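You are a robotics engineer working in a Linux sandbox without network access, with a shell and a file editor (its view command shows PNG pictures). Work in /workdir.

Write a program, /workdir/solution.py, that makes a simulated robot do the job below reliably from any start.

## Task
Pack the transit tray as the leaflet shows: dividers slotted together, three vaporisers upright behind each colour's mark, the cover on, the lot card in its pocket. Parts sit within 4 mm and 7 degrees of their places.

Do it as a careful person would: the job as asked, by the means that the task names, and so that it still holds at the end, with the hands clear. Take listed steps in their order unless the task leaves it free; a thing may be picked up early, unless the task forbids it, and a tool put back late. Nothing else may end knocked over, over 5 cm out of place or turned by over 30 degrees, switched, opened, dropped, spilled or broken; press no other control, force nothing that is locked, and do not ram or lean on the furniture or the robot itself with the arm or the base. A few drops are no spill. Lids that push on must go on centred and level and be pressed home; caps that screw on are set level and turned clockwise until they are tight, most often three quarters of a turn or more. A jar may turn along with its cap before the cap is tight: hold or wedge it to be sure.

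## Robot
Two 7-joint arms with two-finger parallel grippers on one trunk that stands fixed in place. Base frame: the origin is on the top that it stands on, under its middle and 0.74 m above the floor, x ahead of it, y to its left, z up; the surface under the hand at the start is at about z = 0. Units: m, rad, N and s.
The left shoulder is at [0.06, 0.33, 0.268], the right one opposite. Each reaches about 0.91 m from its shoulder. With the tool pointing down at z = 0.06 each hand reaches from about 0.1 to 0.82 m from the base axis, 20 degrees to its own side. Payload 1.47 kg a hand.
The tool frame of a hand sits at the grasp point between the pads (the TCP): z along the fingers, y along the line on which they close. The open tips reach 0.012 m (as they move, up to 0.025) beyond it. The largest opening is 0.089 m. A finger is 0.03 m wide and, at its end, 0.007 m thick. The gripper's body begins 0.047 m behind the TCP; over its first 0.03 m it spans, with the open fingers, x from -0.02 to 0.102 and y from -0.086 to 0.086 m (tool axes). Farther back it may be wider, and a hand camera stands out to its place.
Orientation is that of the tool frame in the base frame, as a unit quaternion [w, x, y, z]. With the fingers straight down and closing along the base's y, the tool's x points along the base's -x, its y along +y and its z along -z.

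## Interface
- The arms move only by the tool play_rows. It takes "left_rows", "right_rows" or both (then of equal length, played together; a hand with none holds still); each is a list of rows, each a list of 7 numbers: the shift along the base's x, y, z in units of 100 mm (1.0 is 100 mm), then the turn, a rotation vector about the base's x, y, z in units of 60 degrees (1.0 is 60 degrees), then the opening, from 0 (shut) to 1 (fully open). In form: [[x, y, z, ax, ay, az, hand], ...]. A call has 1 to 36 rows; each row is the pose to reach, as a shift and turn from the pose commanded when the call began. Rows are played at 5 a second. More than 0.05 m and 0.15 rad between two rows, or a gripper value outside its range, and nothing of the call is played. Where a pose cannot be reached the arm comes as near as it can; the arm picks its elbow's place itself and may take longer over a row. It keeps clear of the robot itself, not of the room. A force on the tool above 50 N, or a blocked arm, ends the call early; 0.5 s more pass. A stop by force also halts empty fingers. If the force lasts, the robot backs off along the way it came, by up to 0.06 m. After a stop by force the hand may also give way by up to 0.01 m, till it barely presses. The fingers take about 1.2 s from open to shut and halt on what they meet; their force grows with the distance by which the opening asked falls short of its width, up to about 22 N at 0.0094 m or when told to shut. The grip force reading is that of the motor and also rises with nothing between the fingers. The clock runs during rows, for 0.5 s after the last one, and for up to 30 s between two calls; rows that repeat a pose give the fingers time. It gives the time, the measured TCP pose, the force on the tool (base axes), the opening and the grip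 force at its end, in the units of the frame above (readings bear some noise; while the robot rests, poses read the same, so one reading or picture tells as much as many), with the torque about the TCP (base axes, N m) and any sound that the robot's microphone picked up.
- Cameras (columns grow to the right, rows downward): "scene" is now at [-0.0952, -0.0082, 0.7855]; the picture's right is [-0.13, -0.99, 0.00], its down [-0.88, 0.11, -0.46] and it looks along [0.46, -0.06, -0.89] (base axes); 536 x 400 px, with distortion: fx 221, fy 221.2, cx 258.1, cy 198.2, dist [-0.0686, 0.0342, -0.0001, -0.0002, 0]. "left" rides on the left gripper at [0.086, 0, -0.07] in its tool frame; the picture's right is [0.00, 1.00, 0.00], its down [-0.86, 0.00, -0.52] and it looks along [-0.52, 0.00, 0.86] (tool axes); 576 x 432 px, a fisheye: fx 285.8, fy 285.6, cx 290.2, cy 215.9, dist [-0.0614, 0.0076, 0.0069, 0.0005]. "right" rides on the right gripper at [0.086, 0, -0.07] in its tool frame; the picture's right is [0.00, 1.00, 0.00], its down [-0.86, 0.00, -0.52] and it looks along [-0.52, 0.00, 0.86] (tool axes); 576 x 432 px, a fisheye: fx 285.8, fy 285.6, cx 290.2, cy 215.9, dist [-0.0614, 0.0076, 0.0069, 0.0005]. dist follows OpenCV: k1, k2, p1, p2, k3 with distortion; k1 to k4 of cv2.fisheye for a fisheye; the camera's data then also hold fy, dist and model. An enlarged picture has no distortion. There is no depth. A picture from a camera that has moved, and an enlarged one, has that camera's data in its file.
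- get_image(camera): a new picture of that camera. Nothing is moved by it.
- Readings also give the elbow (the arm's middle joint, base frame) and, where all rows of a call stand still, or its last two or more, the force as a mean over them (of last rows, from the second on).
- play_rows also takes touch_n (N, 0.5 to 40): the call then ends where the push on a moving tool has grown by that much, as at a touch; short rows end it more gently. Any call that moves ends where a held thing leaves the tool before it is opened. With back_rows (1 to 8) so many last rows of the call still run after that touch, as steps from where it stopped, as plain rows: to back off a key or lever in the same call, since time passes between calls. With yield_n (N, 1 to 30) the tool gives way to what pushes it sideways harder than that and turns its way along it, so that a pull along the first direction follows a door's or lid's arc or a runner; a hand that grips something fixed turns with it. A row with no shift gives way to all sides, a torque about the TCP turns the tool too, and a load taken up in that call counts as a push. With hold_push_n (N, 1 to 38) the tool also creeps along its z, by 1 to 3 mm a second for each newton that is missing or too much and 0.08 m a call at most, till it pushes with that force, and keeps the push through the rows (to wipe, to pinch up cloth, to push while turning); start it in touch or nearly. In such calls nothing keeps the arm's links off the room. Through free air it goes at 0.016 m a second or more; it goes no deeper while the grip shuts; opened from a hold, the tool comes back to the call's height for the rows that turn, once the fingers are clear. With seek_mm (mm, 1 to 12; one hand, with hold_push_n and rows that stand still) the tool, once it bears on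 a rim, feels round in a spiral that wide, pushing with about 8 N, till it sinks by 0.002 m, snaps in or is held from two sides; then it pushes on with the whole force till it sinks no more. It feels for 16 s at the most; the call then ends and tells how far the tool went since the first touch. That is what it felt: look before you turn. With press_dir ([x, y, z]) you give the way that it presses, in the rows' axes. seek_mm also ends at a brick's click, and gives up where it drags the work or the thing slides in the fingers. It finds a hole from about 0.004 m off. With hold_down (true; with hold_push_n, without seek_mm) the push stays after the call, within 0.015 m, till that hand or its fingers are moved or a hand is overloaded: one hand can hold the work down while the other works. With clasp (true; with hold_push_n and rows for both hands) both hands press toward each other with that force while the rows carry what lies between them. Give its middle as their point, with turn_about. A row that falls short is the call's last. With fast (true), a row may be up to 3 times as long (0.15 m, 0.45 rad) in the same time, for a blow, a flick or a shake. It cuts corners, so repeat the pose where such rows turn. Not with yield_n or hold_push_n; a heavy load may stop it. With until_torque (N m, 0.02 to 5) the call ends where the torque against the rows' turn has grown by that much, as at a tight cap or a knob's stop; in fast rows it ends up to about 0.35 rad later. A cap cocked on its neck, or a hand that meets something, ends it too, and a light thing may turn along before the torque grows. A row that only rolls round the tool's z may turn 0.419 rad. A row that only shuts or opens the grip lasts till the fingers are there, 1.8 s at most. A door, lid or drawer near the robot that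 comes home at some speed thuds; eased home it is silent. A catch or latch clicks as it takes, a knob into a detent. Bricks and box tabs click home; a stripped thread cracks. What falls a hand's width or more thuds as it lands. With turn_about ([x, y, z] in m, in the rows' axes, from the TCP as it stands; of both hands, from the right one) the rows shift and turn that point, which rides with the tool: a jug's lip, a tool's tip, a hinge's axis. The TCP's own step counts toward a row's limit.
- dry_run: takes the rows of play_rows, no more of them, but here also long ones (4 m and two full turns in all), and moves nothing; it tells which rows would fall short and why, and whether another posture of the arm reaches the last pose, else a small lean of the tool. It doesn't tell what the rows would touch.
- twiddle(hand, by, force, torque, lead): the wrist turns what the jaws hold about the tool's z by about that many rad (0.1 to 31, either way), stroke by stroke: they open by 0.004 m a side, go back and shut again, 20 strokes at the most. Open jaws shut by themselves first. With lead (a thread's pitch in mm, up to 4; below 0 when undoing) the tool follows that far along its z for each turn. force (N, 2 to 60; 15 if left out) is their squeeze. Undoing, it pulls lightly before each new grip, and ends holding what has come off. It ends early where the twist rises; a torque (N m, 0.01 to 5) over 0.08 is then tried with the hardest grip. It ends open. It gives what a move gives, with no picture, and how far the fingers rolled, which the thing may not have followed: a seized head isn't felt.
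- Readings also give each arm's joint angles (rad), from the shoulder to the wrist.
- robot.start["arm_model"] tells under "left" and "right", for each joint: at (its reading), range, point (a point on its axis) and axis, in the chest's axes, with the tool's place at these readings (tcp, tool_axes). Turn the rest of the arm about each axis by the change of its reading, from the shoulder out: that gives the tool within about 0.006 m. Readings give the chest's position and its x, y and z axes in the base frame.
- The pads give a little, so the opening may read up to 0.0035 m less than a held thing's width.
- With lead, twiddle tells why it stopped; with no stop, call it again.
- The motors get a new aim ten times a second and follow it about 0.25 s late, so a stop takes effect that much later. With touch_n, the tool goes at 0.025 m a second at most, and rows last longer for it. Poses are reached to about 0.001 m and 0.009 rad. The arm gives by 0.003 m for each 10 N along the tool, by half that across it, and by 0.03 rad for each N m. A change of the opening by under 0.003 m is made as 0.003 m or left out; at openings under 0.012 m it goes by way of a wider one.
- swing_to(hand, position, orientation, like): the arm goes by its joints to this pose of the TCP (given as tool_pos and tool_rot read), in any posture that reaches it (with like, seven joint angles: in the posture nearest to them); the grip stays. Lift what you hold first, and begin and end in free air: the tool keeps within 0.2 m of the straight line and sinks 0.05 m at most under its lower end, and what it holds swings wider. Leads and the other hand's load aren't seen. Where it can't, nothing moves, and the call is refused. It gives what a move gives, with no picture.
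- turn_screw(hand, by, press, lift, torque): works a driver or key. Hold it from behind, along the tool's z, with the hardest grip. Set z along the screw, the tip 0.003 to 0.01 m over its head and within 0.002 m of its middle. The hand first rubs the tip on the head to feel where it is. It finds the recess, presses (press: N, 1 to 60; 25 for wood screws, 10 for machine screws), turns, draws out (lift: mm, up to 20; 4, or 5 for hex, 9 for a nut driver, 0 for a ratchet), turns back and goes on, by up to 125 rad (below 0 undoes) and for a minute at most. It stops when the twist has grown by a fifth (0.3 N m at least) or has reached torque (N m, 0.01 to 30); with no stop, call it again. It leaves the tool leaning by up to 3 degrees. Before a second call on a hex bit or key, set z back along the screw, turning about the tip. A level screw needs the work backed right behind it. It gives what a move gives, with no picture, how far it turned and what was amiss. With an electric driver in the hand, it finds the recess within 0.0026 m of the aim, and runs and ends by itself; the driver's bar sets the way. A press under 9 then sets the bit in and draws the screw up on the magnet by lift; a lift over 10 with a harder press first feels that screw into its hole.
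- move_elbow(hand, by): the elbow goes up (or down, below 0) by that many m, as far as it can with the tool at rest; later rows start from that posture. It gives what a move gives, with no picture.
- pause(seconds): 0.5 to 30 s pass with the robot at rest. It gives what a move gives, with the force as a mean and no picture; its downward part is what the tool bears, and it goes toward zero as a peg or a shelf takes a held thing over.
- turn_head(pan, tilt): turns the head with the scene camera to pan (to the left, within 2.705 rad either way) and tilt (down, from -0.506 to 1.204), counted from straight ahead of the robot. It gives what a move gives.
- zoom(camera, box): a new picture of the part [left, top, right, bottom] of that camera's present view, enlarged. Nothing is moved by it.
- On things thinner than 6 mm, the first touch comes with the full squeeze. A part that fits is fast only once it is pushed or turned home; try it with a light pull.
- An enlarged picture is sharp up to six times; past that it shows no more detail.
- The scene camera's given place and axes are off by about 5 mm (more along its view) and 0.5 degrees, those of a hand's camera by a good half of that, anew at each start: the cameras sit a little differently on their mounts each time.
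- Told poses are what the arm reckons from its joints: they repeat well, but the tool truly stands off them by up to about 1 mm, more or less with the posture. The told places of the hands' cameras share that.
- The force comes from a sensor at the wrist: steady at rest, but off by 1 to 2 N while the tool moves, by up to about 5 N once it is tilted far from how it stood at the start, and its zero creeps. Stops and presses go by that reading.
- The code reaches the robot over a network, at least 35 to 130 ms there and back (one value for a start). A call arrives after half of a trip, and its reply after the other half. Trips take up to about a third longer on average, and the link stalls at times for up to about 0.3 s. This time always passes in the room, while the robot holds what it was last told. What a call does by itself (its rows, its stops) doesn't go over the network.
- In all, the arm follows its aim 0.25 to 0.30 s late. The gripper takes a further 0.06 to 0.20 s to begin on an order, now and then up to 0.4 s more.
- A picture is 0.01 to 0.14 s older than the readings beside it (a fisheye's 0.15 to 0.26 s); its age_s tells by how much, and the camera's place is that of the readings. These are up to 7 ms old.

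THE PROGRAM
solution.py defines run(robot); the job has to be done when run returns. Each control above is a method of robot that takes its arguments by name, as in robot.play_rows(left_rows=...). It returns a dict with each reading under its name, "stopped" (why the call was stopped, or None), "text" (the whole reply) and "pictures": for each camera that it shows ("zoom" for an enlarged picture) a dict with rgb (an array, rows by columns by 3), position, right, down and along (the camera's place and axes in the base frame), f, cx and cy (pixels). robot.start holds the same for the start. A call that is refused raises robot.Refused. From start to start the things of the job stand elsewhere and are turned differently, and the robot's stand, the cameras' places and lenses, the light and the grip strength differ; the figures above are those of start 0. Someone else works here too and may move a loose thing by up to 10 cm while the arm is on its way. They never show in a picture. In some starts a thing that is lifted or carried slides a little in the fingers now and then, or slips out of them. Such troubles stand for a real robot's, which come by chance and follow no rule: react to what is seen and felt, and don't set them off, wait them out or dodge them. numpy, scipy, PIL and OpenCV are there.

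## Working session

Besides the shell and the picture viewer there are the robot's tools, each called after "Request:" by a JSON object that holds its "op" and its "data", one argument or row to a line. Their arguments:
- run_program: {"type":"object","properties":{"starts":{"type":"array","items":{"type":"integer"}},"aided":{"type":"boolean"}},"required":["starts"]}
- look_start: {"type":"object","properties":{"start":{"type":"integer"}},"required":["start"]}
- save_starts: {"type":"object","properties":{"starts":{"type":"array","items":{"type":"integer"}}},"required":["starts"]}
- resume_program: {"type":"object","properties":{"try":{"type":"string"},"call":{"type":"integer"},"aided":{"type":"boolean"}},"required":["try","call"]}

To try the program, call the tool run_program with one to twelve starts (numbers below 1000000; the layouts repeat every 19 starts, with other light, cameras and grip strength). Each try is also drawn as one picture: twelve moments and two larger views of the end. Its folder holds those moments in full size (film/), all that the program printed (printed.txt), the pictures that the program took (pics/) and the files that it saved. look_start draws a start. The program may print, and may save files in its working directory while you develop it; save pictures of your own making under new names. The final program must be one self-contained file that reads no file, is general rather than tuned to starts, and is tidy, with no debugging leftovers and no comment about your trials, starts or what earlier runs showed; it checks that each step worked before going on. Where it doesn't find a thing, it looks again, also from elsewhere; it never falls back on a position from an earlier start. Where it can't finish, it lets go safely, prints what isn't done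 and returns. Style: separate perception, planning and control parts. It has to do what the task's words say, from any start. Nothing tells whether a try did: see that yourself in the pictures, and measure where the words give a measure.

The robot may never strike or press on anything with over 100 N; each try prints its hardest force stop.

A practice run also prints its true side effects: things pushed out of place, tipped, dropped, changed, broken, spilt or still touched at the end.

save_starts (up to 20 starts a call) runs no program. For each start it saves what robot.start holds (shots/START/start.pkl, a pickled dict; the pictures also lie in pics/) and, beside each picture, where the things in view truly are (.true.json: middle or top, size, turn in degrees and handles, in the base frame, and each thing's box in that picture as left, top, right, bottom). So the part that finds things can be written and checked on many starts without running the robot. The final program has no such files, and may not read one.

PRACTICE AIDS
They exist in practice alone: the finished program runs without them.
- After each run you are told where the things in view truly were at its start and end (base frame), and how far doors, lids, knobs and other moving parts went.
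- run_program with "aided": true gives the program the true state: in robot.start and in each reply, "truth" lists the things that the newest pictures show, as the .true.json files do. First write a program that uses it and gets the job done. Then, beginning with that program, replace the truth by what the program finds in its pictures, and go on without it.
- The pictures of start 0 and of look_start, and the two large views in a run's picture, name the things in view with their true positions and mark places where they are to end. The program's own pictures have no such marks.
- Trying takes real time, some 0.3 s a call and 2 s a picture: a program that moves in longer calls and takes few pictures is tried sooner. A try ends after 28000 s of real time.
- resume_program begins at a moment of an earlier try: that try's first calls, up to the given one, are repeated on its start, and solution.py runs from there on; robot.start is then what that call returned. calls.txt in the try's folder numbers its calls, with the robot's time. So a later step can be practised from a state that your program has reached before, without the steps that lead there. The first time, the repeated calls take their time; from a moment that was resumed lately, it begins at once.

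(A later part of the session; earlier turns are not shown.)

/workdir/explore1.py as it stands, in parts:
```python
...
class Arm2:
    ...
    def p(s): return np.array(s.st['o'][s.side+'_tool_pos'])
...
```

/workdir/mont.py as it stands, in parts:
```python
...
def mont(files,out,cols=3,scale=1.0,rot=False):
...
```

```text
truly, at the start (base frame, m): transit tray middle [0.229, -0.043, 0.019], turned -93.0 degrees; long divider middle [0.327, -0.05, 0.027], turned -89.0 degrees; long divider middle [0.351, -0.049, 0.027], turned -89.0 degrees; short divider middle [0.375, -0.049, 0.027], turned -89.0 degrees; short divider middle [0.399, -0.048, 0.027], turned -89.0 degrees; short divider middle [0.423, -0.048, 0.027], turned -89.0 degrees; lot card middle [0.447, -0.048, 0.03], turned -89.0 degrees; pink vaporiser middle [0.388, 0.277, 0.055], turned 102.0 degrees; pink vaporiser middle [0.302, 0.22, 0.055], turned -90.0 degrees; pink vaporiser middle [0.118, 0.246, 0.055], turned -96.0 degrees; orange vaporiser middle [0.427, 0.09, 0.055], turned -121.0 degrees; orange vaporiser middle [0.095, 0.094, 0.055], turned -99.0 degrees; orange vaporiser middle [0.095, 0.15, 0.055], turned -96.0 degrees; white vaporiser middle [0.202, 0.226, 0.055], turned -95.0 degrees; white vaporiser middle [0.21, 0.125, 0.055], turned -85.0 degrees; white vaporiser middle [0.357, 0.115, 0.055], turned -60.0 degrees
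truly, at the end (base frame, m): transit tray middle [0.229, -0.043, 0.019], turned -93.0 degrees; long divider middle [0.327, -0.05, 0.027], turned -89.0 degrees; long divider middle [0.351, -0.049, 0.027], turned -89.0 degrees; short divider middle [0.375, -0.049, 0.027], turned -89.0 degrees; short divider middle [0.399, -0.048, 0.027], turned -89.0 degrees; short divider middle [0.423, -0.048, 0.027], turned -89.0 degrees; lot card middle [0.447, -0.048, 0.03], turned -89.0 degrees; pink vaporiser middle [0.388, 0.277, 0.055], turned 102.0 degrees; pink vaporiser middle [0.302, 0.22, 0.055], turned -90.0 degrees; pink vaporiser middle [0.118, 0.246, 0.055], turned -96.0 degrees; orange vaporiser middle [0.427, 0.09, 0.055], turned -121.0 degrees; orange vaporiser middle [0.095, 0.094, 0.055], turned -99.0 degrees; orange vaporiser middle [0.095, 0.15, 0.055], turned -96.0 degrees; white vaporiser middle [0.202, 0.226, 0.055], turned -95.0 degrees; white vaporiser middle [0.21, 0.125, 0.055], turned -85.0 degrees; white vaporiser middle [0.357, 0.115, 0.055], turned -60.0 degrees
go left t 0.8 err [ 0.4 -0.2  0.2] [ 0. -2. -2.] q [ 1.089 -0.85  -0.609  2.246 -0.447  1.639 -2.517] F [0.0, 0.2, 0.2] w 0.0889 0.0 None
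go right t 1.6 err [-0.2 -0.3 -1.1] [-0.  2.  0.] q [ 0.524  0.188  0.215  1.496 -0.04   1.461 -2.405] F [0.0, -0.1, -0.3] w 0.0889 0.0 None
swing right t 4.8 err [-0.1 -0.1  0.1] [-0. -2. -2.] q [-0.246 -0.431 -0.01   2.136 -0.003  1.435 -0.253] F [0.3, 0.1, 0.1] w 0.0889 0.0 None
swing right t 6.2 err [-0.1  0.2 -0.2] [-0. -2.  0.] q [-0.403 -0.862  0.     2.402  0.     1.599 -0.403] F [0.0, 0.2, 0.0] w 0.0889 0.0 None
swing left t 10.7 err [-0.4 -0.2 -0.3] [0. 0. 0.] q [ 0.695 -0.154 -0.021  1.887 -0.003  1.407  0.675] F [-0.1, 0.1, 0.2] w 0.0889 0.1 None
swing left t 12.8 err [ 0.8  0.1 -0.2] [-0. -2.  0.] q [ 0.944 -0.503  0.009  2.19   0.003  1.452  0.951] F [0.0, 0.1, 0.0] w 0.0889 0.1 None
swing left t 14.4 err [ 0.5 -0.4  0.1] [-4. -2.  0.] q [ 0.223 -0.904  0.003  2.419  0.005  1.623  0.227] F [-0.2, 0.0, 0.1] w 0.0889 0.0 None
swing left t 16.6 err [-1.1  0.1  0.1] [-2.  0.  0.] q [ 0.14  -0.461  0.005  2.161  0.003  1.442  0.143] F [-0.1, 0.2, 0.2] w 0.0889 0.0 None
swing right t 18.7 err [0.4 0.7 0. ] [-0. -2.  0.] q [ 0.707 -0.763  0.016  2.353  0.01   1.55   0.717] F [0.2, -0.1, -0.2] w 0.0889 0.1 None
swing right t 20.1 err [-0.1 -0.5  0.4] [ 2. -0.  0.] q [ 0.478 -0.333 -0.014  2.056 -0.003  1.421  0.466] F [0.0, 0.0, 0.0] w 0.0889 0.1 None

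start 6: the program ran to its end; ended at 20 s after 17 calls; force stops 0; side effects: none; picture: runs/006_start6/film.png
truly, at the start (base frame, m): transit tray middle [0.26, -0.265, 0.019], turned -92.0 degrees; long divider middle [0.356, -0.257, 0.027], turned -98.0 degrees; long divider middle [0.38, -0.26, 0.027], turned -98.0 degrees; short divider middle [0.404, -0.263, 0.027], turned -98.0 degrees; short divider middle [0.428, -0.266, 0.027], turned -98.0 degrees; short divider middle [0.451, -0.269, 0.027], turned -98.0 degrees; lot card middle [0.475, -0.273, 0.03], turned -98.0 degrees; pink vaporiser middle [0.491, 0.031, 0.055], turned -105.0 degrees; pink vaporiser middle [0.351, -0.048, 0.055], turned -92.0 degrees; pink vaporiser middle [0.157, -0.102, 0.055], turned -68.0 degrees; orange vaporiser middle [0.419, -0.016, 0.055], turned -122.0 degrees; orange vaporiser middle [0.167, -0.158, 0.055], turned -88.0 degrees; orange vaporiser middle [0.222, -0.031, 0.055], turned -86.0 degrees; white vaporiser middle [0.216, -0.12, 0.055], turned -94.0 degrees; white vaporiser middle [0.436, -0.171, 0.055], turned -80.0 degrees; white vaporiser middle [0.425, -0.082, 0.055], turned -75.0 degrees
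truly, at the end (base frame, m): transit tray middle [0.26, -0.265, 0.019], turned -92.0 degrees; long divider middle [0.356, -0.257, 0.027], turned -98.0 degrees; long divider middle [0.38, -0.26, 0.027], turned -98.0 degrees; short divider middle [0.404, -0.263, 0.027], turned -98.0 degrees; short divider middle [0.428, -0.266, 0.027], turned -98.0 degrees; short divider middle [0.451, -0.269, 0.027], turned -98.0 degrees; lot card middle [0.475, -0.273, 0.03], turned -98.0 degrees; pink vaporiser middle [0.491, 0.031, 0.055], turned -105.0 degrees; pink vaporiser middle [0.351, -0.048, 0.055], turned -92.0 degrees; pink vaporiser middle [0.157, -0.102, 0.055], turned -68.0 degrees; orange vaporiser middle [0.419, -0.016, 0.055], turned -122.0 degrees; orange vaporiser middle [0.167, -0.158, 0.055], turned -88.0 degrees; orange vaporiser middle [0.222, -0.031, 0.055], turned -86.0 degrees; white vaporiser middle [0.216, -0.12, 0.055], turned -94.0 degrees; white vaporiser middle [0.436, -0.171, 0.055], turned -80.0 degrees; white vaporiser middle [0.425, -0.082, 0.055], turned -75.0 degrees
go left t 1.2 err [ 0.   0.2 -0.6] [0. 0. 0.] q [ 0.515  0.222  0.251  1.454 -0.054  1.475 -2.377] F [0.1, 0.1, -0.7] w 0.0888 0.1 None
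swing right t 5.2 err [-0.2 -0.1  0.1] [ 4. -0.  2.] q [-0.271 -0.428  0.007  2.133  0.007  1.438 -0.267] F [-0.2, 0.0, 0.1] w 0.0888 0.1 None
swing right t 6.5 err [-0.1  0.6  0.3] [ 4. -2.  0.] q [-4.030e-01 -8.600e-01 -3.000e-03  2.400e+00  2.000e-03  1.602e+00
 -4.050e-01] F [0.1, 0.1, -0.1] w 0.0888 0.0 None
swing left t 10.8 err [-0.3  0.1 -0.1] [ 4. -2.  4.] q [ 0.604 -0.152  0.063  1.885  0.007  1.408  0.668] F [0.0, -0.3, -0.1] w 0.0888 0.1 None
swing left t 12.8 err [ 1.  -0.2  0.5] [-2.  0.  0.] q [ 0.949 -0.501  0.003  2.189  0.003  1.452  0.953] F [-0.1, 0.1, -0.1] w 0.0888 0.0 None
swing left t 14.5 err [0.6 0.2 0.4] [-6.  0.  0.] q [ 2.230e-01 -9.020e-01  2.000e-03  2.417e+00  7.000e-03  1.625e+00
  2.250e-01] F [-0.1, 0.0, -0.3] w 0.0888 0.1 None
swing left t 16.6 err [-1.2 -0.3  0.3] [0. 0. 0.] q [ 0.145 -0.461  0.     2.159  0.     1.443  0.145] F [-0.1, -0.1, 0.1] w 0.0888 0.1 None
swing right t 18.8 err [ 0.1  0.1 -0.2] [-2.  0. -2.] q [ 0.709 -0.764  0.014  2.354  0.009  1.552  0.721] F [-0.2, -0.2, -0.3] w 0.0888 0.0 None
swing right t 20.2 err [ 0.6 -0.1  0.1] [-2.  0. -2.] q [ 0.473 -0.332 -0.007  2.054 -0.003  1.419  0.468] F [-0.1, 0.9, 0.4] w 0.0888 0.1 None

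start 9: the program ran to its end; ended at 17 s after 17 calls; force stops 0; side effects: none; picture: runs/006_start9/film.png
truly, at the start (base frame, m): transit tray middle [0.224, -0.08, 0.019], turned -99.0 degrees; long divider middle [0.332, -0.07, 0.027], turned -90.0 degrees; long divider middle [0.356, -0.07, 0.027], turned -90.0 degrees; short divider middle [0.38, -0.07, 0.027], turned -90.0 degrees; short divider middle [0.404, -0.07, 0.027], turned -90.0 degrees; short divider middle [0.428, -0.07, 0.027], turned -90.0 degrees; lot card middle [0.452, -0.07, 0.03], turned -90.0 degrees; pink vaporiser middle [0.443, 0.252, 0.055], turned -78.0 degrees; pink vaporiser middle [0.303, 0.17, 0.055], turned -96.0 degrees; pink vaporiser middle [0.109, 0.118, 0.055], turned -82.0 degrees; orange vaporiser middle [0.454, 0.157, 0.055], turned -102.0 degrees; orange vaporiser middle [0.115, -0.017, 0.055], turned -76.0 degrees; orange vaporiser middle [0.166, 0.141, 0.055], turned -120.0 degrees; white vaporiser middle [0.254, 0.176, 0.055], turned -85.0 degrees; white vaporiser middle [0.299, 0.079, 0.055], turned -79.0 degrees; white vaporiser middle [0.373, 0.13, 0.055], turned -110.0 degrees
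truly, at the end (base frame, m): transit tray middle [0.224, -0.08, 0.019], turned -99.0 degrees; long divider middle [0.332, -0.07, 0.027], turned -90.0 degrees; long divider middle [0.356, -0.07, 0.027], turned -90.0 degrees; short divider middle [0.38, -0.07, 0.027], turned -90.0 degrees; short divider middle [0.404, -0.07, 0.027], turned -90.0 degrees; short divider middle [0.428, -0.07, 0.027], turned -90.0 degrees; lot card middle [0.452, -0.07, 0.03], turned -90.0 degrees; pink vaporiser middle [0.443, 0.252, 0.055], turned -78.0 degrees; pink vaporiser middle [0.303, 0.17, 0.055], turned -96.0 degrees; pink vaporiser middle [0.109, 0.118, 0.055], turned -82.0 degrees; orange vaporiser middle [0.454, 0.157, 0.055], turned -102.0 degrees; orange vaporiser middle [0.115, -0.017, 0.055], turned -76.0 degrees; orange vaporiser middle [0.166, 0.141, 0.055], turned -120.0 degrees; white vaporiser middle [0.254, 0.176, 0.055], turned -85.0 degrees; white vaporiser middle [0.299, 0.079, 0.055], turned -79.0 degrees; white vaporiser middle [0.373, 0.13, 0.055], turned -110.0 degrees
go left t 0.8 err [-0.1 -0.1 -0.1] [ 0. -2.  0.] q [-0.443 -0.175  0.251  1.902  0.044  1.407  2.939] F [0.6, -0.6, 0.0] w 0.0887 0.1 None
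swing right t 4.1 err [-0.4  0.1 -0.2] [ 2. -4.  4.] q [-0.227 -0.433 -0.026  2.14  -0.009  1.431 -0.251] F [-0.2, 0.2, -0.2] w 0.0887 0.1 None
swing right t 5.5 err [-0.2 -0.1  0.3] [-0. -6. -2.] q [-4.010e-01 -8.640e-01 -3.000e-03  2.403e+00 -2.000e-03  1.597e+00
 -4.010e-01] F [0.1, 0.0, 0.1] w 0.0887 0.0 None
swing left t 9.0 err [ 0.  -0.1  0. ] [ 2. -2. -4.] q [ 0.565 -0.152  0.098  1.883  0.012  1.41   0.656] F [0.0, 0.2, 0.7] w 0.0887 0.1 None
swing left t 10.4 err [-0.4  0.2  0.2] [ 2. -2. -2.] q [ 0.942 -0.503  0.014  2.19   0.003  1.454  0.953] F [0.2, -0.5, 0.3] w 0.0887 0.1 None
swing left t 12.1 err [-0.3  0.4  0. ] [-0. -2. -2.] q [ 0.22  -0.908  0.007  2.421  0.005  1.625  0.223] F [0.0, 0.1, 0.5] w 0.0887 0.1 None
swing left t 13.7 err [ 0.  -0.1  0.2] [ 2. -0. -2.] q [ 1.450e-01 -4.560e-01  2.000e-03  2.155e+00 -2.000e-03  1.442e+00
  1.450e-01] F [0.1, -0.4, 0.4] w 0.0887 0.1 None
swing right t 15.8 err [-0.1  0.6  0.4] [-4. -2. -2.] q [ 0.71  -0.763  0.016  2.353  0.007  1.552  0.724] F [0.0, 0.0, -0.1] w 0.0887 0.1 None
swing right t 17.3 err [ 0.  -0.6  0.3] [ 0.  0. -2.] q [ 0.478 -0.333 -0.012  2.054 -0.005  1.421  0.469] F [-0.1, 0.1, -0.1] w 0.0887 0.1 None

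start 13: the program ran to its end; ended at 21 s after 18 calls; force stops 0; side effects: none; picture: runs/006_start13/film.png
truly, at the start (base frame, m): transit tray middle [0.238, -0.25, 0.019], turned -87.0 degrees; long divider middle [0.372, -0.277, 0.027], turned -79.0 degrees; long divider middle [0.396, -0.272, 0.027], turned -79.0 degrees; short divider middle [0.419, -0.268, 0.027], turned -79.0 degrees; short divider middle [0.443, -0.263, 0.027], turned -79.0 degrees; short divider middle [0.466, -0.259, 0.027], turned -79.0 degrees; lot card middle [0.49, -0.254, 0.03], turned -79.0 degrees; pink vaporiser middle [0.512, 0.019, 0.055], turned -124.0 degrees; pink vaporiser middle [0.358, -0.025, 0.055], turned -80.0 degrees; pink vaporiser middle [0.253, 0.028, 0.055], turned -108.0 degrees; orange vaporiser middle [0.459, -0.027, 0.055], turned -104.0 degrees; orange vaporiser middle [0.227, -0.108, 0.055], turned -94.0 degrees; orange vaporiser middle [0.144, -0.049, 0.055], turned -107.0 degrees; white vaporiser middle [0.312, -0.019, 0.055], turned -91.0 degrees; white vaporiser middle [0.354, -0.143, 0.055], turned -59.0 degrees; white vaporiser middle [0.43, -0.141, 0.055], turned -80.0 degrees
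truly, at the end (base frame, m): transit tray middle [0.238, -0.25, 0.019], turned -87.0 degrees; long divider middle [0.372, -0.277, 0.027], turned -79.0 degrees; long divider middle [0.396, -0.272, 0.027], turned -79.0 degrees; short divider middle [0.419, -0.268, 0.027], turned -79.0 degrees; short divider middle [0.443, -0.263, 0.027], turned -79.0 degrees; short divider middle [0.466, -0.259, 0.027], turned -79.0 degrees; lot card middle [0.49, -0.254, 0.03], turned -79.0 degrees; pink vaporiser middle [0.512, 0.019, 0.055], turned -124.0 degrees; pink vaporiser middle [0.358, -0.025, 0.055], turned -80.0 degrees; pink vaporiser middle [0.253, 0.028, 0.055], turned -108.0 degrees; orange vaporiser middle [0.459, -0.027, 0.055], turned -104.0 degrees; orange vaporiser middle [0.227, -0.108, 0.055], turned -94.0 degrees; orange vaporiser middle [0.144, -0.049, 0.055], turned -107.0 degrees; white vaporiser middle [0.312, -0.019, 0.055], turned -91.0 degrees; white vaporiser middle [0.354, -0.143, 0.055], turned -59.0 degrees; white vaporiser middle [0.43, -0.141, 0.055], turned -80.0 degrees
go left t 1.0 err [0.  0.1 0.6] [-0. -2.  0.] q [ 0.176  0.454  0.531  1.175 -0.225  1.566 -2.484] F [-0.3, 0.5, -0.1] w 0.0888 0.0 None
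go right t 2.1 err [-0.4  0.2 -0.4] [-2. -2.  0.] q [-1.159 -0.374  0.627  2.012  0.218  1.438  2.548] F [-0.4, 0.0, -0.2] w 0.0888 0.1 None
swing right t 6.0 err [ 0.1 -0.2  0.1] [-2.  0.  2.] q [-2.600e-01 -4.280e-01  2.000e-03  2.135e+00 -2.000e-03  1.435e+00
 -2.600e-01] F [-0.1, 0.0, 0.3] w 0.0888 0.0 None
swing right t 7.5 err [-0.5 -0.1 -0.2] [-4. -4.  0.] q [-4.050e-01 -8.640e-01  0.000e+00  2.403e+00 -2.000e-03  1.597e+00
 -4.050e-01] F [0.1, 0.0, 0.0] w 0.0888 0.1 None
swing left t 12.1 err [-0.4  0.1 -0.5] [-2. -2.  0.] q [ 0.59  -0.155  0.075  1.888  0.012  1.405  0.661] F [0.2, 0.0, 0.2] w 0.0888 0.1 None
swing left t 13.5 err [-0.3  0.7  0.1] [-2. -2. -2.] q [ 0.941 -0.506  0.014  2.196  0.005  1.45   0.949] F [-0.3, 0.1, -0.1] w 0.0888 0.1 None
swing left t 15.3 err [-0.3  0.1 -0.6] [-4. -2. -2.] q [ 0.222 -0.908  0.005  2.423  0.007  1.625  0.223] F [0.4, -0.2, 0.3] w 0.0888 0.0 None
swing left t 16.9 err [ 0.6  0.2 -0.4] [ 0.  2. -2.] q [ 1.430e-01 -4.540e-01  2.000e-03  2.155e+00  0.000e+00  1.442e+00
  1.430e-01] F [-0.1, -0.5, 0.5] w 0.0888 0.2 None
swing right t 19.1 err [-0.2  0.8 -0.1] [-4.  0.  0.] q [ 0.71  -0.761  0.016  2.353  0.009  1.553  0.721] F [0.1, -0.2, 0.1] w 0.0888 0.0 None
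swing right t 21.3 err [ 0.1 -0.2  0. ] [-2.  0.  2.] q [ 0.473 -0.332 -0.007  2.054 -0.003  1.421  0.466] F [0.1, 0.0, 0.0] w 0.0888 0.0 None

start 14: the program ran to its end; ended at 19 s after 17 calls; force stops 0; side effects: none; picture: runs/006_start14/film.png
truly, at the start (base frame, m): transit tray middle [0.242, -0.287, 0.019], turned -66.0 degrees; long divider middle [0.372, -0.29, 0.027], turned -90.0 degrees; long divider middle [0.396, -0.29, 0.027], turned -90.0 degrees; short divider middle [0.42, -0.29, 0.027], turned -90.0 degrees; short divider middle [0.444, -0.29, 0.027], turned -90.0 degrees; short divider middle [0.468, -0.29, 0.027], turned -90.0 degrees; lot card middle [0.492, -0.29, 0.03], turned -90.0 degrees; pink vaporiser middle [0.506, 0.008, 0.055], turned -111.0 degrees; pink vaporiser middle [0.378, -0.042, 0.055], turned -78.0 degrees; pink vaporiser middle [0.192, -0.046, 0.055], turned -130.0 degrees; orange vaporiser middle [0.471, -0.109, 0.055], turned -67.0 degrees; orange vaporiser middle [0.197, -0.116, 0.055], turned -116.0 degrees; orange vaporiser middle [0.253, -0.086, 0.055], turned -119.0 degrees; white vaporiser middle [0.308, -0.046, 0.055], turned -74.0 degrees; white vaporiser middle [0.451, -0.191, 0.055], turned -111.0 degrees; white vaporiser middle [0.409, -0.1, 0.055], turned -84.0 degrees
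truly, at the end (base frame, m): transit tray middle [0.242, -0.287, 0.019], turned -66.0 degrees; long divider middle [0.372, -0.29, 0.027], turned -90.0 degrees; long divider middle [0.396, -0.29, 0.027], turned -90.0 degrees; short divider middle [0.42, -0.29, 0.027], turned -90.0 degrees; short divider middle [0.444, -0.29, 0.027], turned -90.0 degrees; short divider middle [0.468, -0.29, 0.027], turned -90.0 degrees; lot card middle [0.492, -0.29, 0.03], turned -90.0 degrees; pink vaporiser middle [0.506, 0.008, 0.055], turned -111.0 degrees; pink vaporiser middle [0.378, -0.042, 0.055], turned -78.0 degrees; pink vaporiser middle [0.192, -0.046, 0.055], turned -130.0 degrees; orange vaporiser middle [0.471, -0.109, 0.055], turned -67.0 degrees; orange vaporiser middle [0.197, -0.116, 0.055], turned -116.0 degrees; orange vaporiser middle [0.253, -0.086, 0.055], turned -119.0 degrees; white vaporiser middle [0.308, -0.046, 0.055], turned -74.0 degrees; white vaporiser middle [0.451, -0.191, 0.055], turned -111.0 degrees; white vaporiser middle [0.409, -0.1, 0.055], turned -84.0 degrees
go left t 0.8 err [-0.5  0.1 -0.5] [-0.  2. -0.] q [ 0.763  0.063  0.087  1.648 -0.005  1.433 -2.29 ] F [0.1, -0.1, -0.1] w 0.0887 0.2 None
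swing right t 4.8 err [0.1 0.4 0.2] [-2.  2.  4.] q [-0.248 -0.426 -0.007  2.133 -0.005  1.438 -0.257] F [0.0, -0.1, 0.2] w 0.0887 0.0 None
swing right t 6.3 err [-0.1 -0.1  0.2] [-0. -2.  2.] q [-4.000e-01 -8.600e-01 -3.000e-03  2.400e+00 -2.000e-03  1.599e+00
 -4.030e-01] F [0.1, -0.1, 0.1] w 0.0887 0.0 None
swing left t 10.5 err [ 0.2  0.  -0.2] [-0. -2.  0.] q [ 0.576 -0.154  0.087  1.887  0.014  1.407  0.66 ] F [-0.1, 0.2, -0.2] w 0.0887 0.0 None
swing left t 12.0 err [-0.2  0.4 -0.1] [-0. -4. -2.] q [ 9.480e-01 -5.060e-01  9.000e-03  2.194e+00  2.000e-03  1.452e+00
  9.550e-01] F [-0.1, -0.2, 0.1] w 0.0887 0.1 None
swing left t 13.8 err [-0.7  0.2 -0.2] [-4. -2.  0.] q [ 0.223 -0.909  0.003  2.423  0.005  1.625  0.225] F [0.2, 0.1, -0.1] w 0.0887 0.1 None
swing left t 15.2 err [ 0.   0.4 -0.2] [-2.  2. -2.] q [ 1.470e-01 -4.560e-01 -2.000e-03  2.157e+00  0.000e+00  1.442e+00
  1.430e-01] F [-0.3, -0.1, -0.2] w 0.0887 0.1 None
swing right t 17.4 err [ 0.   1.  -0.1] [-4. -2.  0.] q [ 0.714 -0.763  0.014  2.353  0.005  1.552  0.724] F [-0.1, -0.1, -0.1] w 0.0887 0.2 None
swing right t 19.0 err [ 0.  -0.1  0.2] [0. 2. 0.] q [ 0.478 -0.332 -0.012  2.054 -0.003  1.421  0.468] F [0.2, -0.3, 0.2] w 0.0887 0.1 None

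start 15: the program ran to its end; ended at 18 s after 17 calls; force stops 0; side effects: none; picture: runs/006_start15/film.png
truly, at the start (base frame, m): transit tray middle [0.244, -0.296, 0.019], turned -106.0 degrees; long divider middle [0.37, -0.246, 0.027], turned -75.0 degrees; long divider middle [0.393, -0.24, 0.027], turned -75.0 degrees; short divider middle [0.416, -0.234, 0.027], turned -75.0 degrees; short divider middle [0.439, -0.227, 0.027], turned -75.0 degrees; short divider middle [0.462, -0.221, 0.027], turned -75.0 degrees; lot card middle [0.485, -0.215, 0.03], turned -75.0 degrees; pink vaporiser middle [0.452, 0.043, 0.055], turned -131.0 degrees; pink vaporiser middle [0.376, -0.036, 0.055], turned -84.0 degrees; pink vaporiser middle [0.138, 0.024, 0.055], turned -127.0 degrees; orange vaporiser middle [0.479, -0.084, 0.055], turned -66.0 degrees; orange vaporiser middle [0.216, -0.117, 0.055], turned -77.0 degrees; orange vaporiser middle [0.226, -0.026, 0.055], turned -88.0 degrees; white vaporiser middle [0.281, -0.042, 0.055], turned -100.0 degrees; white vaporiser middle [0.362, -0.11, 0.055], turned -69.0 degrees; white vaporiser middle [0.414, -0.115, 0.055], turned -83.0 degrees
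truly, at the end (base frame, m): transit tray middle [0.244, -0.296, 0.019], turned -106.0 degrees; long divider middle [0.37, -0.246, 0.027], turned -75.0 degrees; long divider middle [0.393, -0.24, 0.027], turned -75.0 degrees; short divider middle [0.416, -0.234, 0.027], turned -75.0 degrees; short divider middle [0.439, -0.227, 0.027], turned -75.0 degrees; short divider middle [0.462, -0.221, 0.027], turned -75.0 degrees; lot card middle [0.485, -0.215, 0.03], turned -75.0 degrees; pink vaporiser middle [0.452, 0.043, 0.055], turned -131.0 degrees; pink vaporiser middle [0.376, -0.036, 0.055], turned -84.0 degrees; pink vaporiser middle [0.138, 0.024, 0.055], turned -127.0 degrees; orange vaporiser middle [0.479, -0.084, 0.055], turned -66.0 degrees; orange vaporiser middle [0.216, -0.117, 0.055], turned -77.0 degrees; orange vaporiser middle [0.226, -0.026, 0.055], turned -88.0 degrees; white vaporiser middle [0.281, -0.042, 0.055], turned -100.0 degrees; white vaporiser middle [0.362, -0.11, 0.055], turned -69.0 degrees; white vaporiser middle [0.414, -0.115, 0.055], turned -83.0 degrees
go left t 1.0 err [-0.5 -0.4  0. ] [0. 0. 0.] q [ 0.332  0.291  0.374  1.37  -0.105  1.499 -2.443] F [0.1, 0.1, -0.3] w 0.0887 0.0 None
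swing right t 4.8 err [ 0.   0.2 -0.2] [-4. -2. -4.] q [-0.257 -0.431  0.     2.138 -0.003  1.431 -0.253] F [0.7, -0.4, -0.1] w 0.0887 0.0 None
swing right t 6.2 err [-0.2 -0.4 -0.3] [-0. -4. -2.] q [-4.050e-01 -8.620e-01 -2.000e-03  2.403e+00  0.000e+00  1.597e+00
 -4.050e-01] F [0.5, 0.0, -0.4] w 0.0887 0.1 None
swing left t 10.4 err [-0.3 -0.2 -0.1] [0. 0. 2.] q [ 0.574 -0.154  0.089  1.885  0.012  1.408  0.661] F [0.1, 0.0, 0.1] w 0.0887 0.0 None
swing left t 11.7 err [-0.1 -0.1  0.2] [-0. -4.  0.] q [ 9.480e-01 -5.040e-01  1.000e-02  2.192e+00  2.000e-03  1.452e+00
  9.560e-01] F [-0.1, 0.1, 0.3] w 0.0887 0.1 None
swing left t 13.3 err [ 0.   0.2 -0.4] [-2. -2.  2.] q [ 0.223 -0.906  0.003  2.423  0.005  1.623  0.227] F [0.0, -0.1, 0.2] w 0.0887 0.0 None
swing left t 14.8 err [-0.1  0.4 -0.1] [0. 0. 0.] q [ 1.430e-01 -4.560e-01  2.000e-03  2.157e+00  0.000e+00  1.442e+00
  1.450e-01] F [-0.1, 0.1, -0.1] w 0.0887 0.1 None
swing right t 16.9 err [-0.6  0.2  0.2] [-4. -2.  0.] q [ 0.709 -0.764  0.016  2.353  0.009  1.553  0.721] F [0.5, 0.1, 0.2] w 0.0887 0.0 None
swing right t 18.3 err [0.3 0.1 0. ] [0. 0. 0.] q [ 0.478 -0.332 -0.01   2.054 -0.003  1.419  0.468] F [0.1, 0.3, -0.1] w 0.0887 0.0 None

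start 16: the program ran to its end; ended at 18 s after 18 calls; force stops 0; side effects: none; picture: runs/006_start16/film.png
truly, at the start (base frame, m): transit tray middle [0.261, 0.048, 0.019], turned -88.0 degrees; long divider middle [0.359, -0.013, 0.027], turned -95.0 degrees; long divider middle [0.383, -0.015, 0.027], turned -95.0 degrees; short divider middle [0.407, -0.017, 0.027], turned -95.0 degrees; short divider middle [0.431, -0.019, 0.027], turned -95.0 degrees; short divider middle [0.455, -0.021, 0.027], turned -95.0 degrees; lot card middle [0.479, -0.024, 0.03], turned -95.0 degrees; pink vaporiser middle [0.349, 0.395, 0.055], turned -128.0 degrees; pink vaporiser middle [0.349, 0.255, 0.055], turned -86.0 degrees; pink vaporiser middle [0.237, 0.356, 0.055], turned -92.0 degrees; orange vaporiser middle [0.418, 0.321, 0.055], turned -90.0 degrees; orange vaporiser middle [0.167, 0.131, 0.055], turned -85.0 degrees; orange vaporiser middle [0.222, 0.276, 0.055], turned -121.0 degrees; white vaporiser middle [0.276, 0.273, 0.055], turned -75.0 degrees; white vaporiser middle [0.465, 0.091, 0.055], turned -72.0 degrees; white vaporiser middle [0.437, 0.198, 0.055], turned -122.0 degrees
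truly, at the end (base frame, m): transit tray middle [0.261, 0.048, 0.019], turned -88.0 degrees; long divider middle [0.359, -0.013, 0.027], turned -95.0 degrees; long divider middle [0.383, -0.015, 0.027], turned -95.0 degrees; short divider middle [0.407, -0.017, 0.027], turned -95.0 degrees; short divider middle [0.431, -0.019, 0.027], turned -95.0 degrees; short divider middle [0.455, -0.021, 0.027], turned -95.0 degrees; lot card middle [0.479, -0.024, 0.03], turned -95.0 degrees; pink vaporiser middle [0.349, 0.395, 0.055], turned -128.0 degrees; pink vaporiser middle [0.349, 0.255, 0.055], turned -86.0 degrees; pink vaporiser middle [0.237, 0.356, 0.055], turned -92.0 degrees; orange vaporiser middle [0.418, 0.321, 0.055], turned -90.0 degrees; orange vaporiser middle [0.167, 0.131, 0.055], turned -85.0 degrees; orange vaporiser middle [0.222, 0.276, 0.055], turned -121.0 degrees; white vaporiser middle [0.276, 0.273, 0.055], turned -75.0 degrees; white vaporiser middle [0.465, 0.091, 0.055], turned -72.0 degrees; white vaporiser middle [0.437, 0.198, 0.055], turned -122.0 degrees
go left t 0.8 err [-0.3 -0.5 -0.4] [0. 0. 0.] q [-0.616 -0.365  0.079  2.082  0.028  1.422  2.594] F [0.1, -0.1, -0.1] w 0.0888 0.1 None
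go right t 1.8 err [-0.5 -0.9  0.2] [0. 0. 0.] q [ 0.724  0.037  0.11   1.677 -0.003  1.428 -2.307] F [0.2, -0.2, -0.1] w 0.0888 0.0 None
swing right t 5.0 err [ 0.1 -0.2 -0.2] [ 4. -4.  4.] q [-0.213 -0.431 -0.038  2.138 -0.012  1.433 -0.25 ] F [0.4, 0.2, 0.1] w 0.0888 0.1 None
swing right t 6.4 err [-0.3 -0.4 -0.1] [ 2. -6.  4.] q [-3.980e-01 -8.620e-01 -7.000e-03  2.402e+00 -2.000e-03  1.599e+00
 -4.070e-01] F [0.6, -0.3, -0.2] w 0.0888 0.0 None
swing left t 9.4 err [-0.7 -0.5  0.2] [ 6. -0.  0.] q [ 0.646 -0.15   0.026  1.883  0.     1.412  0.672] F [0.0, -0.2, 0.4] w 0.0888 0.1 None
swing left t 10.9 err [0.  0.1 0.1] [0. 0. 2.] q [ 0.937 -0.503  0.016  2.19   0.007  1.454  0.951] F [0.3, -0.2, -0.2] w 0.0888 0.0 None
swing left t 12.6 err [0. 0. 0.] [-2.  0.  2.] q [ 0.222 -0.904  0.005  2.419  0.007  1.627  0.227] F [0.0, -0.1, 0.0] w 0.0888 0.1 None
swing left t 14.1 err [0.1 0.  0. ] [0. 4. 2.] q [ 1.410e-01 -4.520e-01  3.000e-03  2.152e+00  2.000e-03  1.445e+00
  1.450e-01] F [-0.1, -0.2, -0.1] w 0.0888 0.1 None
swing right t 16.2 err [-0.4  0.7  0.2] [-2.  0. -4.] q [ 0.71  -0.764  0.016  2.353  0.009  1.553  0.724] F [0.5, -0.7, -0.1] w 0.0888 0.0 None
swing right t 17.8 err [ 0.7 -0.3 -0.4] [ 0.  2. -4.] q [ 4.750e-01 -3.300e-01 -1.000e-02  2.054e+00 -2.000e-03  1.419e+00
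  4.680e-01] F [0.6, -0.4, -0.6] w 0.0888 0.0 None

start 17: the program ran to its end; ended at 22 s after 18 calls; force stops 0; side effects: none; picture: runs/006_start17/film.png
truly, at the start (base frame, m): transit tray middle [0.279, -0.306, 0.019], turned -98.0 degrees; long divider middle [0.382, -0.27, 0.027], turned -90.0 degrees; long divider middle [0.406, -0.27, 0.027], turned -90.0 degrees; short divider middle [0.43, -0.27, 0.027], turned -90.0 degrees; short divider middle [0.454, -0.27, 0.027], turned -90.0 degrees; short divider middle [0.478, -0.27, 0.027], turned -90.0 degrees; lot card middle [0.502, -0.27, 0.03], turned -90.0 degrees; pink vaporiser middle [0.497, -0.059, 0.055], turned -106.0 degrees; pink vaporiser middle [0.353, -0.047, 0.055], turned -77.0 degrees; pink vaporiser middle [0.124, 0.045, 0.055], turned -100.0 degrees; orange vaporiser middle [0.411, -0.025, 0.055], turned -119.0 degrees; orange vaporiser middle [0.104, -0.232, 0.055], turned -73.0 degrees; orange vaporiser middle [0.241, -0.071, 0.055], turned 175.0 degrees; white vaporiser middle [0.246, -0.151, 0.055], turned -52.0 degrees; white vaporiser middle [0.463, -0.171, 0.055], turned -87.0 degrees; white vaporiser middle [0.351, -0.11, 0.055], turned -105.0 degrees
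truly, at the end (base frame, m): transit tray middle [0.279, -0.306, 0.019], turned -98.0 degrees; long divider middle [0.382, -0.27, 0.027], turned -90.0 degrees; long divider middle [0.406, -0.27, 0.027], turned -90.0 degrees; short divider middle [0.43, -0.27, 0.027], turned -90.0 degrees; short divider middle [0.454, -0.27, 0.027], turned -90.0 degrees; short divider middle [0.478, -0.27, 0.027], turned -90.0 degrees; lot card middle [0.502, -0.27, 0.03], turned -90.0 degrees; pink vaporiser middle [0.497, -0.059, 0.055], turned -106.0 degrees; pink vaporiser middle [0.353, -0.047, 0.055], turned -77.0 degrees; pink vaporiser middle [0.124, 0.045, 0.055], turned -100.0 degrees; orange vaporiser middle [0.411, -0.025, 0.055], turned -119.0 degrees; orange vaporiser middle [0.104, -0.232, 0.055], turned -73.0 degrees; orange vaporiser middle [0.241, -0.071, 0.055], turned 175.0 degrees; white vaporiser middle [0.246, -0.151, 0.055], turned -52.0 degrees; white vaporiser middle [0.463, -0.171, 0.055], turned -87.0 degrees; white vaporiser middle [0.351, -0.11, 0.055], turned -105.0 degrees
go left t 1.0 err [-0.1 -0.1  0.2] [-2. -0. -0.] q [ 0.449  0.143  0.255  1.553 -0.037  1.449 -2.435] F [0.1, 0.0, -0.4] w 0.0888 0.0 None
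go right t 2.0 err [-0.3 -0.5 -0.2] [ 0. -2.  0.] q [-1.288 -0.374  0.792  1.967  0.267  1.447  2.578] F [0.2, -0.1, 0.1] w 0.0888 0.1 None
swing right t 6.0 err [-0.4  0.  -0.3] [-2.  0.  0.] q [-2.550e-01 -4.310e-01 -2.000e-03  2.138e+00 -3.000e-03  1.435e+00
 -2.570e-01] F [0.1, -0.2, 0.0] w 0.0888 0.1 None
swing right t 7.6 err [ 0.1  0.  -0.2] [-4. -2. -2.] q [-0.401 -0.86   0.     2.402 -0.003  1.599 -0.4  ] F [0.2, 0.1, 0.2] w 0.0888 0.0 None
swing left t 12.1 err [0.1 0.2 0. ] [ 2. -2.  6.] q [ 0.585 -0.152  0.08   1.885  0.01   1.408  0.667] F [0.1, 0.2, 0.2] w 0.0888 0.1 None
swing left t 14.2 err [ 0.7 -0.5  0.9] [ 2. -2.  4.] q [ 0.942 -0.497  0.01   2.185  0.003  1.456  0.956] F [0.0, 0.0, -0.1] w 0.0888 0.0 None
swing left t 16.0 err [0.7 0.4 0.2] [-0. -2.  4.] q [ 0.222 -0.902  0.007  2.419  0.005  1.625  0.229] F [-0.1, 0.1, 0.0] w 0.0888 0.2 None
swing left t 18.2 err [-0.1  0.2  0.3] [ 2. -2.  4.] q [ 0.141 -0.457  0.005  2.155  0.     1.442  0.148] F [0.1, -0.2, 0.1] w 0.0888 0.0 None
swing right t 20.4 err [-0.7  0.5 -0.3] [-6.  0. -2.] q [ 0.709 -0.763  0.019  2.354  0.009  1.553  0.723] F [0.0, -0.1, -0.1] w 0.0888 0.0 None
swing right t 22.0 err [ 0.4 -0.2  0.1] [-4.  2. -2.] q [ 0.469 -0.33  -0.005  2.053 -0.003  1.422  0.468] F [-0.2, 0.0, 0.0] w 0.0888 0.2 None

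start 5: the program ran to its end; ended at 19 s after 18 calls; force stops 0; side effects: none; picture: runs/006_start5/film.png
truly, at the start (base frame, m): transit tray middle [0.235, -0.058, 0.019], turned -76.0 degrees; long divider middle [0.372, -0.04, 0.027], turned -116.0 degrees; long divider middle [0.394, -0.05, 0.027], turned -116.0 degrees; short divider middle [0.415, -0.061, 0.027], turned -116.0 degrees; short divider middle [0.437, -0.071, 0.027], turned -116.0 degrees; short divider middle [0.459, -0.082, 0.027], turned -116.0 degrees; lot card middle [0.48, -0.092, 0.03], turned -116.0 degrees; pink vaporiser middle [0.321, 0.292, 0.055], turned -110.0 degrees; pink vaporiser middle [0.366, 0.154, 0.055], turned -75.0 degrees; pink vaporiser middle [0.105, 0.12, 0.055], turned -92.0 degrees; orange vaporiser middle [0.443, 0.181, 0.055], turned -94.0 degrees; orange vaporiser middle [0.218, 0.093, 0.055], turned -82.0 degrees; orange vaporiser middle [0.152, 0.1, 0.055], turned -85.0 degrees; white vaporiser middle [0.308, 0.176, 0.055], turned -92.0 degrees; white vaporiser middle [0.366, 0.085, 0.055], turned -96.0 degrees; white vaporiser middle [0.473, 0.081, 0.055], turned -112.0 degrees
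truly, at the end (base frame, m): transit tray middle [0.235, -0.058, 0.019], turned -76.0 degrees; long divider middle [0.372, -0.04, 0.027], turned -116.0 degrees; long divider middle [0.394, -0.05, 0.027], turned -116.0 degrees; short divider middle [0.415, -0.061, 0.027], turned -116.0 degrees; short divider middle [0.437, -0.071, 0.027], turned -116.0 degrees; short divider middle [0.459, -0.082, 0.027], turned -116.0 degrees; lot card middle [0.48, -0.092, 0.03], turned -116.0 degrees; pink vaporiser middle [0.321, 0.292, 0.055], turned -110.0 degrees; pink vaporiser middle [0.366, 0.154, 0.055], turned -75.0 degrees; pink vaporiser middle [0.105, 0.12, 0.055], turned -92.0 degrees; orange vaporiser middle [0.443, 0.181, 0.055], turned -94.0 degrees; orange vaporiser middle [0.218, 0.093, 0.055], turned -82.0 degrees; orange vaporiser middle [0.152, 0.1, 0.055], turned -85.0 degrees; white vaporiser middle [0.308, 0.176, 0.055], turned -92.0 degrees; white vaporiser middle [0.366, 0.085, 0.055], turned -96.0 degrees; white vaporiser middle [0.473, 0.081, 0.055], turned -112.0 degrees
go left t 1.0 err [-0.3 -0.7  0.5] [ 0. -2. -2.] q [ 1.225 -0.649 -0.845  2.053 -0.468  1.555 -2.641] F [0.2, 0.1, 0.0] w 0.0888 0.1 None
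go right t 2.0 err [-0.6 -0.3  0.6] [ 2. -2.  0.] q [ 1.449 -0.33  -0.845  1.927 -0.246  1.44  -2.477] F [-0.4, 0.2, -0.4] w 0.0888 0.0 None
swing right t 5.2 err [ 0.   0.1 -0.1] [-2. -2. -2.] q [-2.530e-01 -4.310e-01 -5.000e-03  2.138e+00 -2.000e-03  1.433e+00
 -2.550e-01] F [0.3, 0.6, -0.5] w 0.0888 0.0 None
swing right t 6.6 err [-0.2  0.  -0.3] [-2. -6.  0.] q [-4.030e-01 -8.660e-01 -2.000e-03  2.405e+00  0.000e+00  1.597e+00
 -4.050e-01] F [0.1, 0.2, -0.1] w 0.0888 0.0 None
swing left t 11.1 err [0.1 0.2 0.4] [-2.  0.  2.] q [ 0.707 -0.152 -0.033  1.885 -0.003  1.408  0.675] F [0.3, 0.1, 0.1] w 0.0888 0.1 None
swing left t 12.5 err [ 0.   0.1 -0.3] [-2.  0.  0.] q [ 0.944 -0.504  0.009  2.194  0.005  1.45   0.953] F [0.3, -0.1, 0.1] w 0.0888 0.0 None
swing left t 14.2 err [-0.3  0.4  0. ] [-4. -2.  0.] q [ 0.223 -0.908  0.003  2.421  0.005  1.625  0.225] F [0.2, 0.3, 0.3] w 0.0888 0.1 None
swing left t 15.7 err [ 0.5 -0.1 -0.4] [-2.  0.  0.] q [ 0.148 -0.456 -0.003  2.157  0.     1.44   0.147] F [0.3, 0.0, 0.1] w 0.0888 0.1 None
swing right t 17.8 err [-0.2  0.4  0.3] [-2. -2.  2.] q [ 0.709 -0.764  0.016  2.353  0.009  1.553  0.719] F [0.2, 0.2, -0.1] w 0.0888 0.0 None
swing right t 19.1 err [ 0.7 -0.1  0.2] [0. 2. 2.] q [ 4.710e-01 -3.300e-01 -7.000e-03  2.053e+00 -2.000e-03  1.421e+00
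  4.630e-01] F [-0.2, -0.2, -0.5] w 0.0888 0.1 None
```

```bash
cd /workdir && python3 - <<'E'
import pickle,mont,cv2
ims=[]
for s in (0,17):
    L=pickle.load(open(f'runs/006_start{s}/log.pkl','rb'))
    ims+=[p['rgb'][:,:,::-1].copy() for c,p,st in L]
mont.mont(ims,'v/a.png',4,0.85)
E
```

```text
(no output)
```

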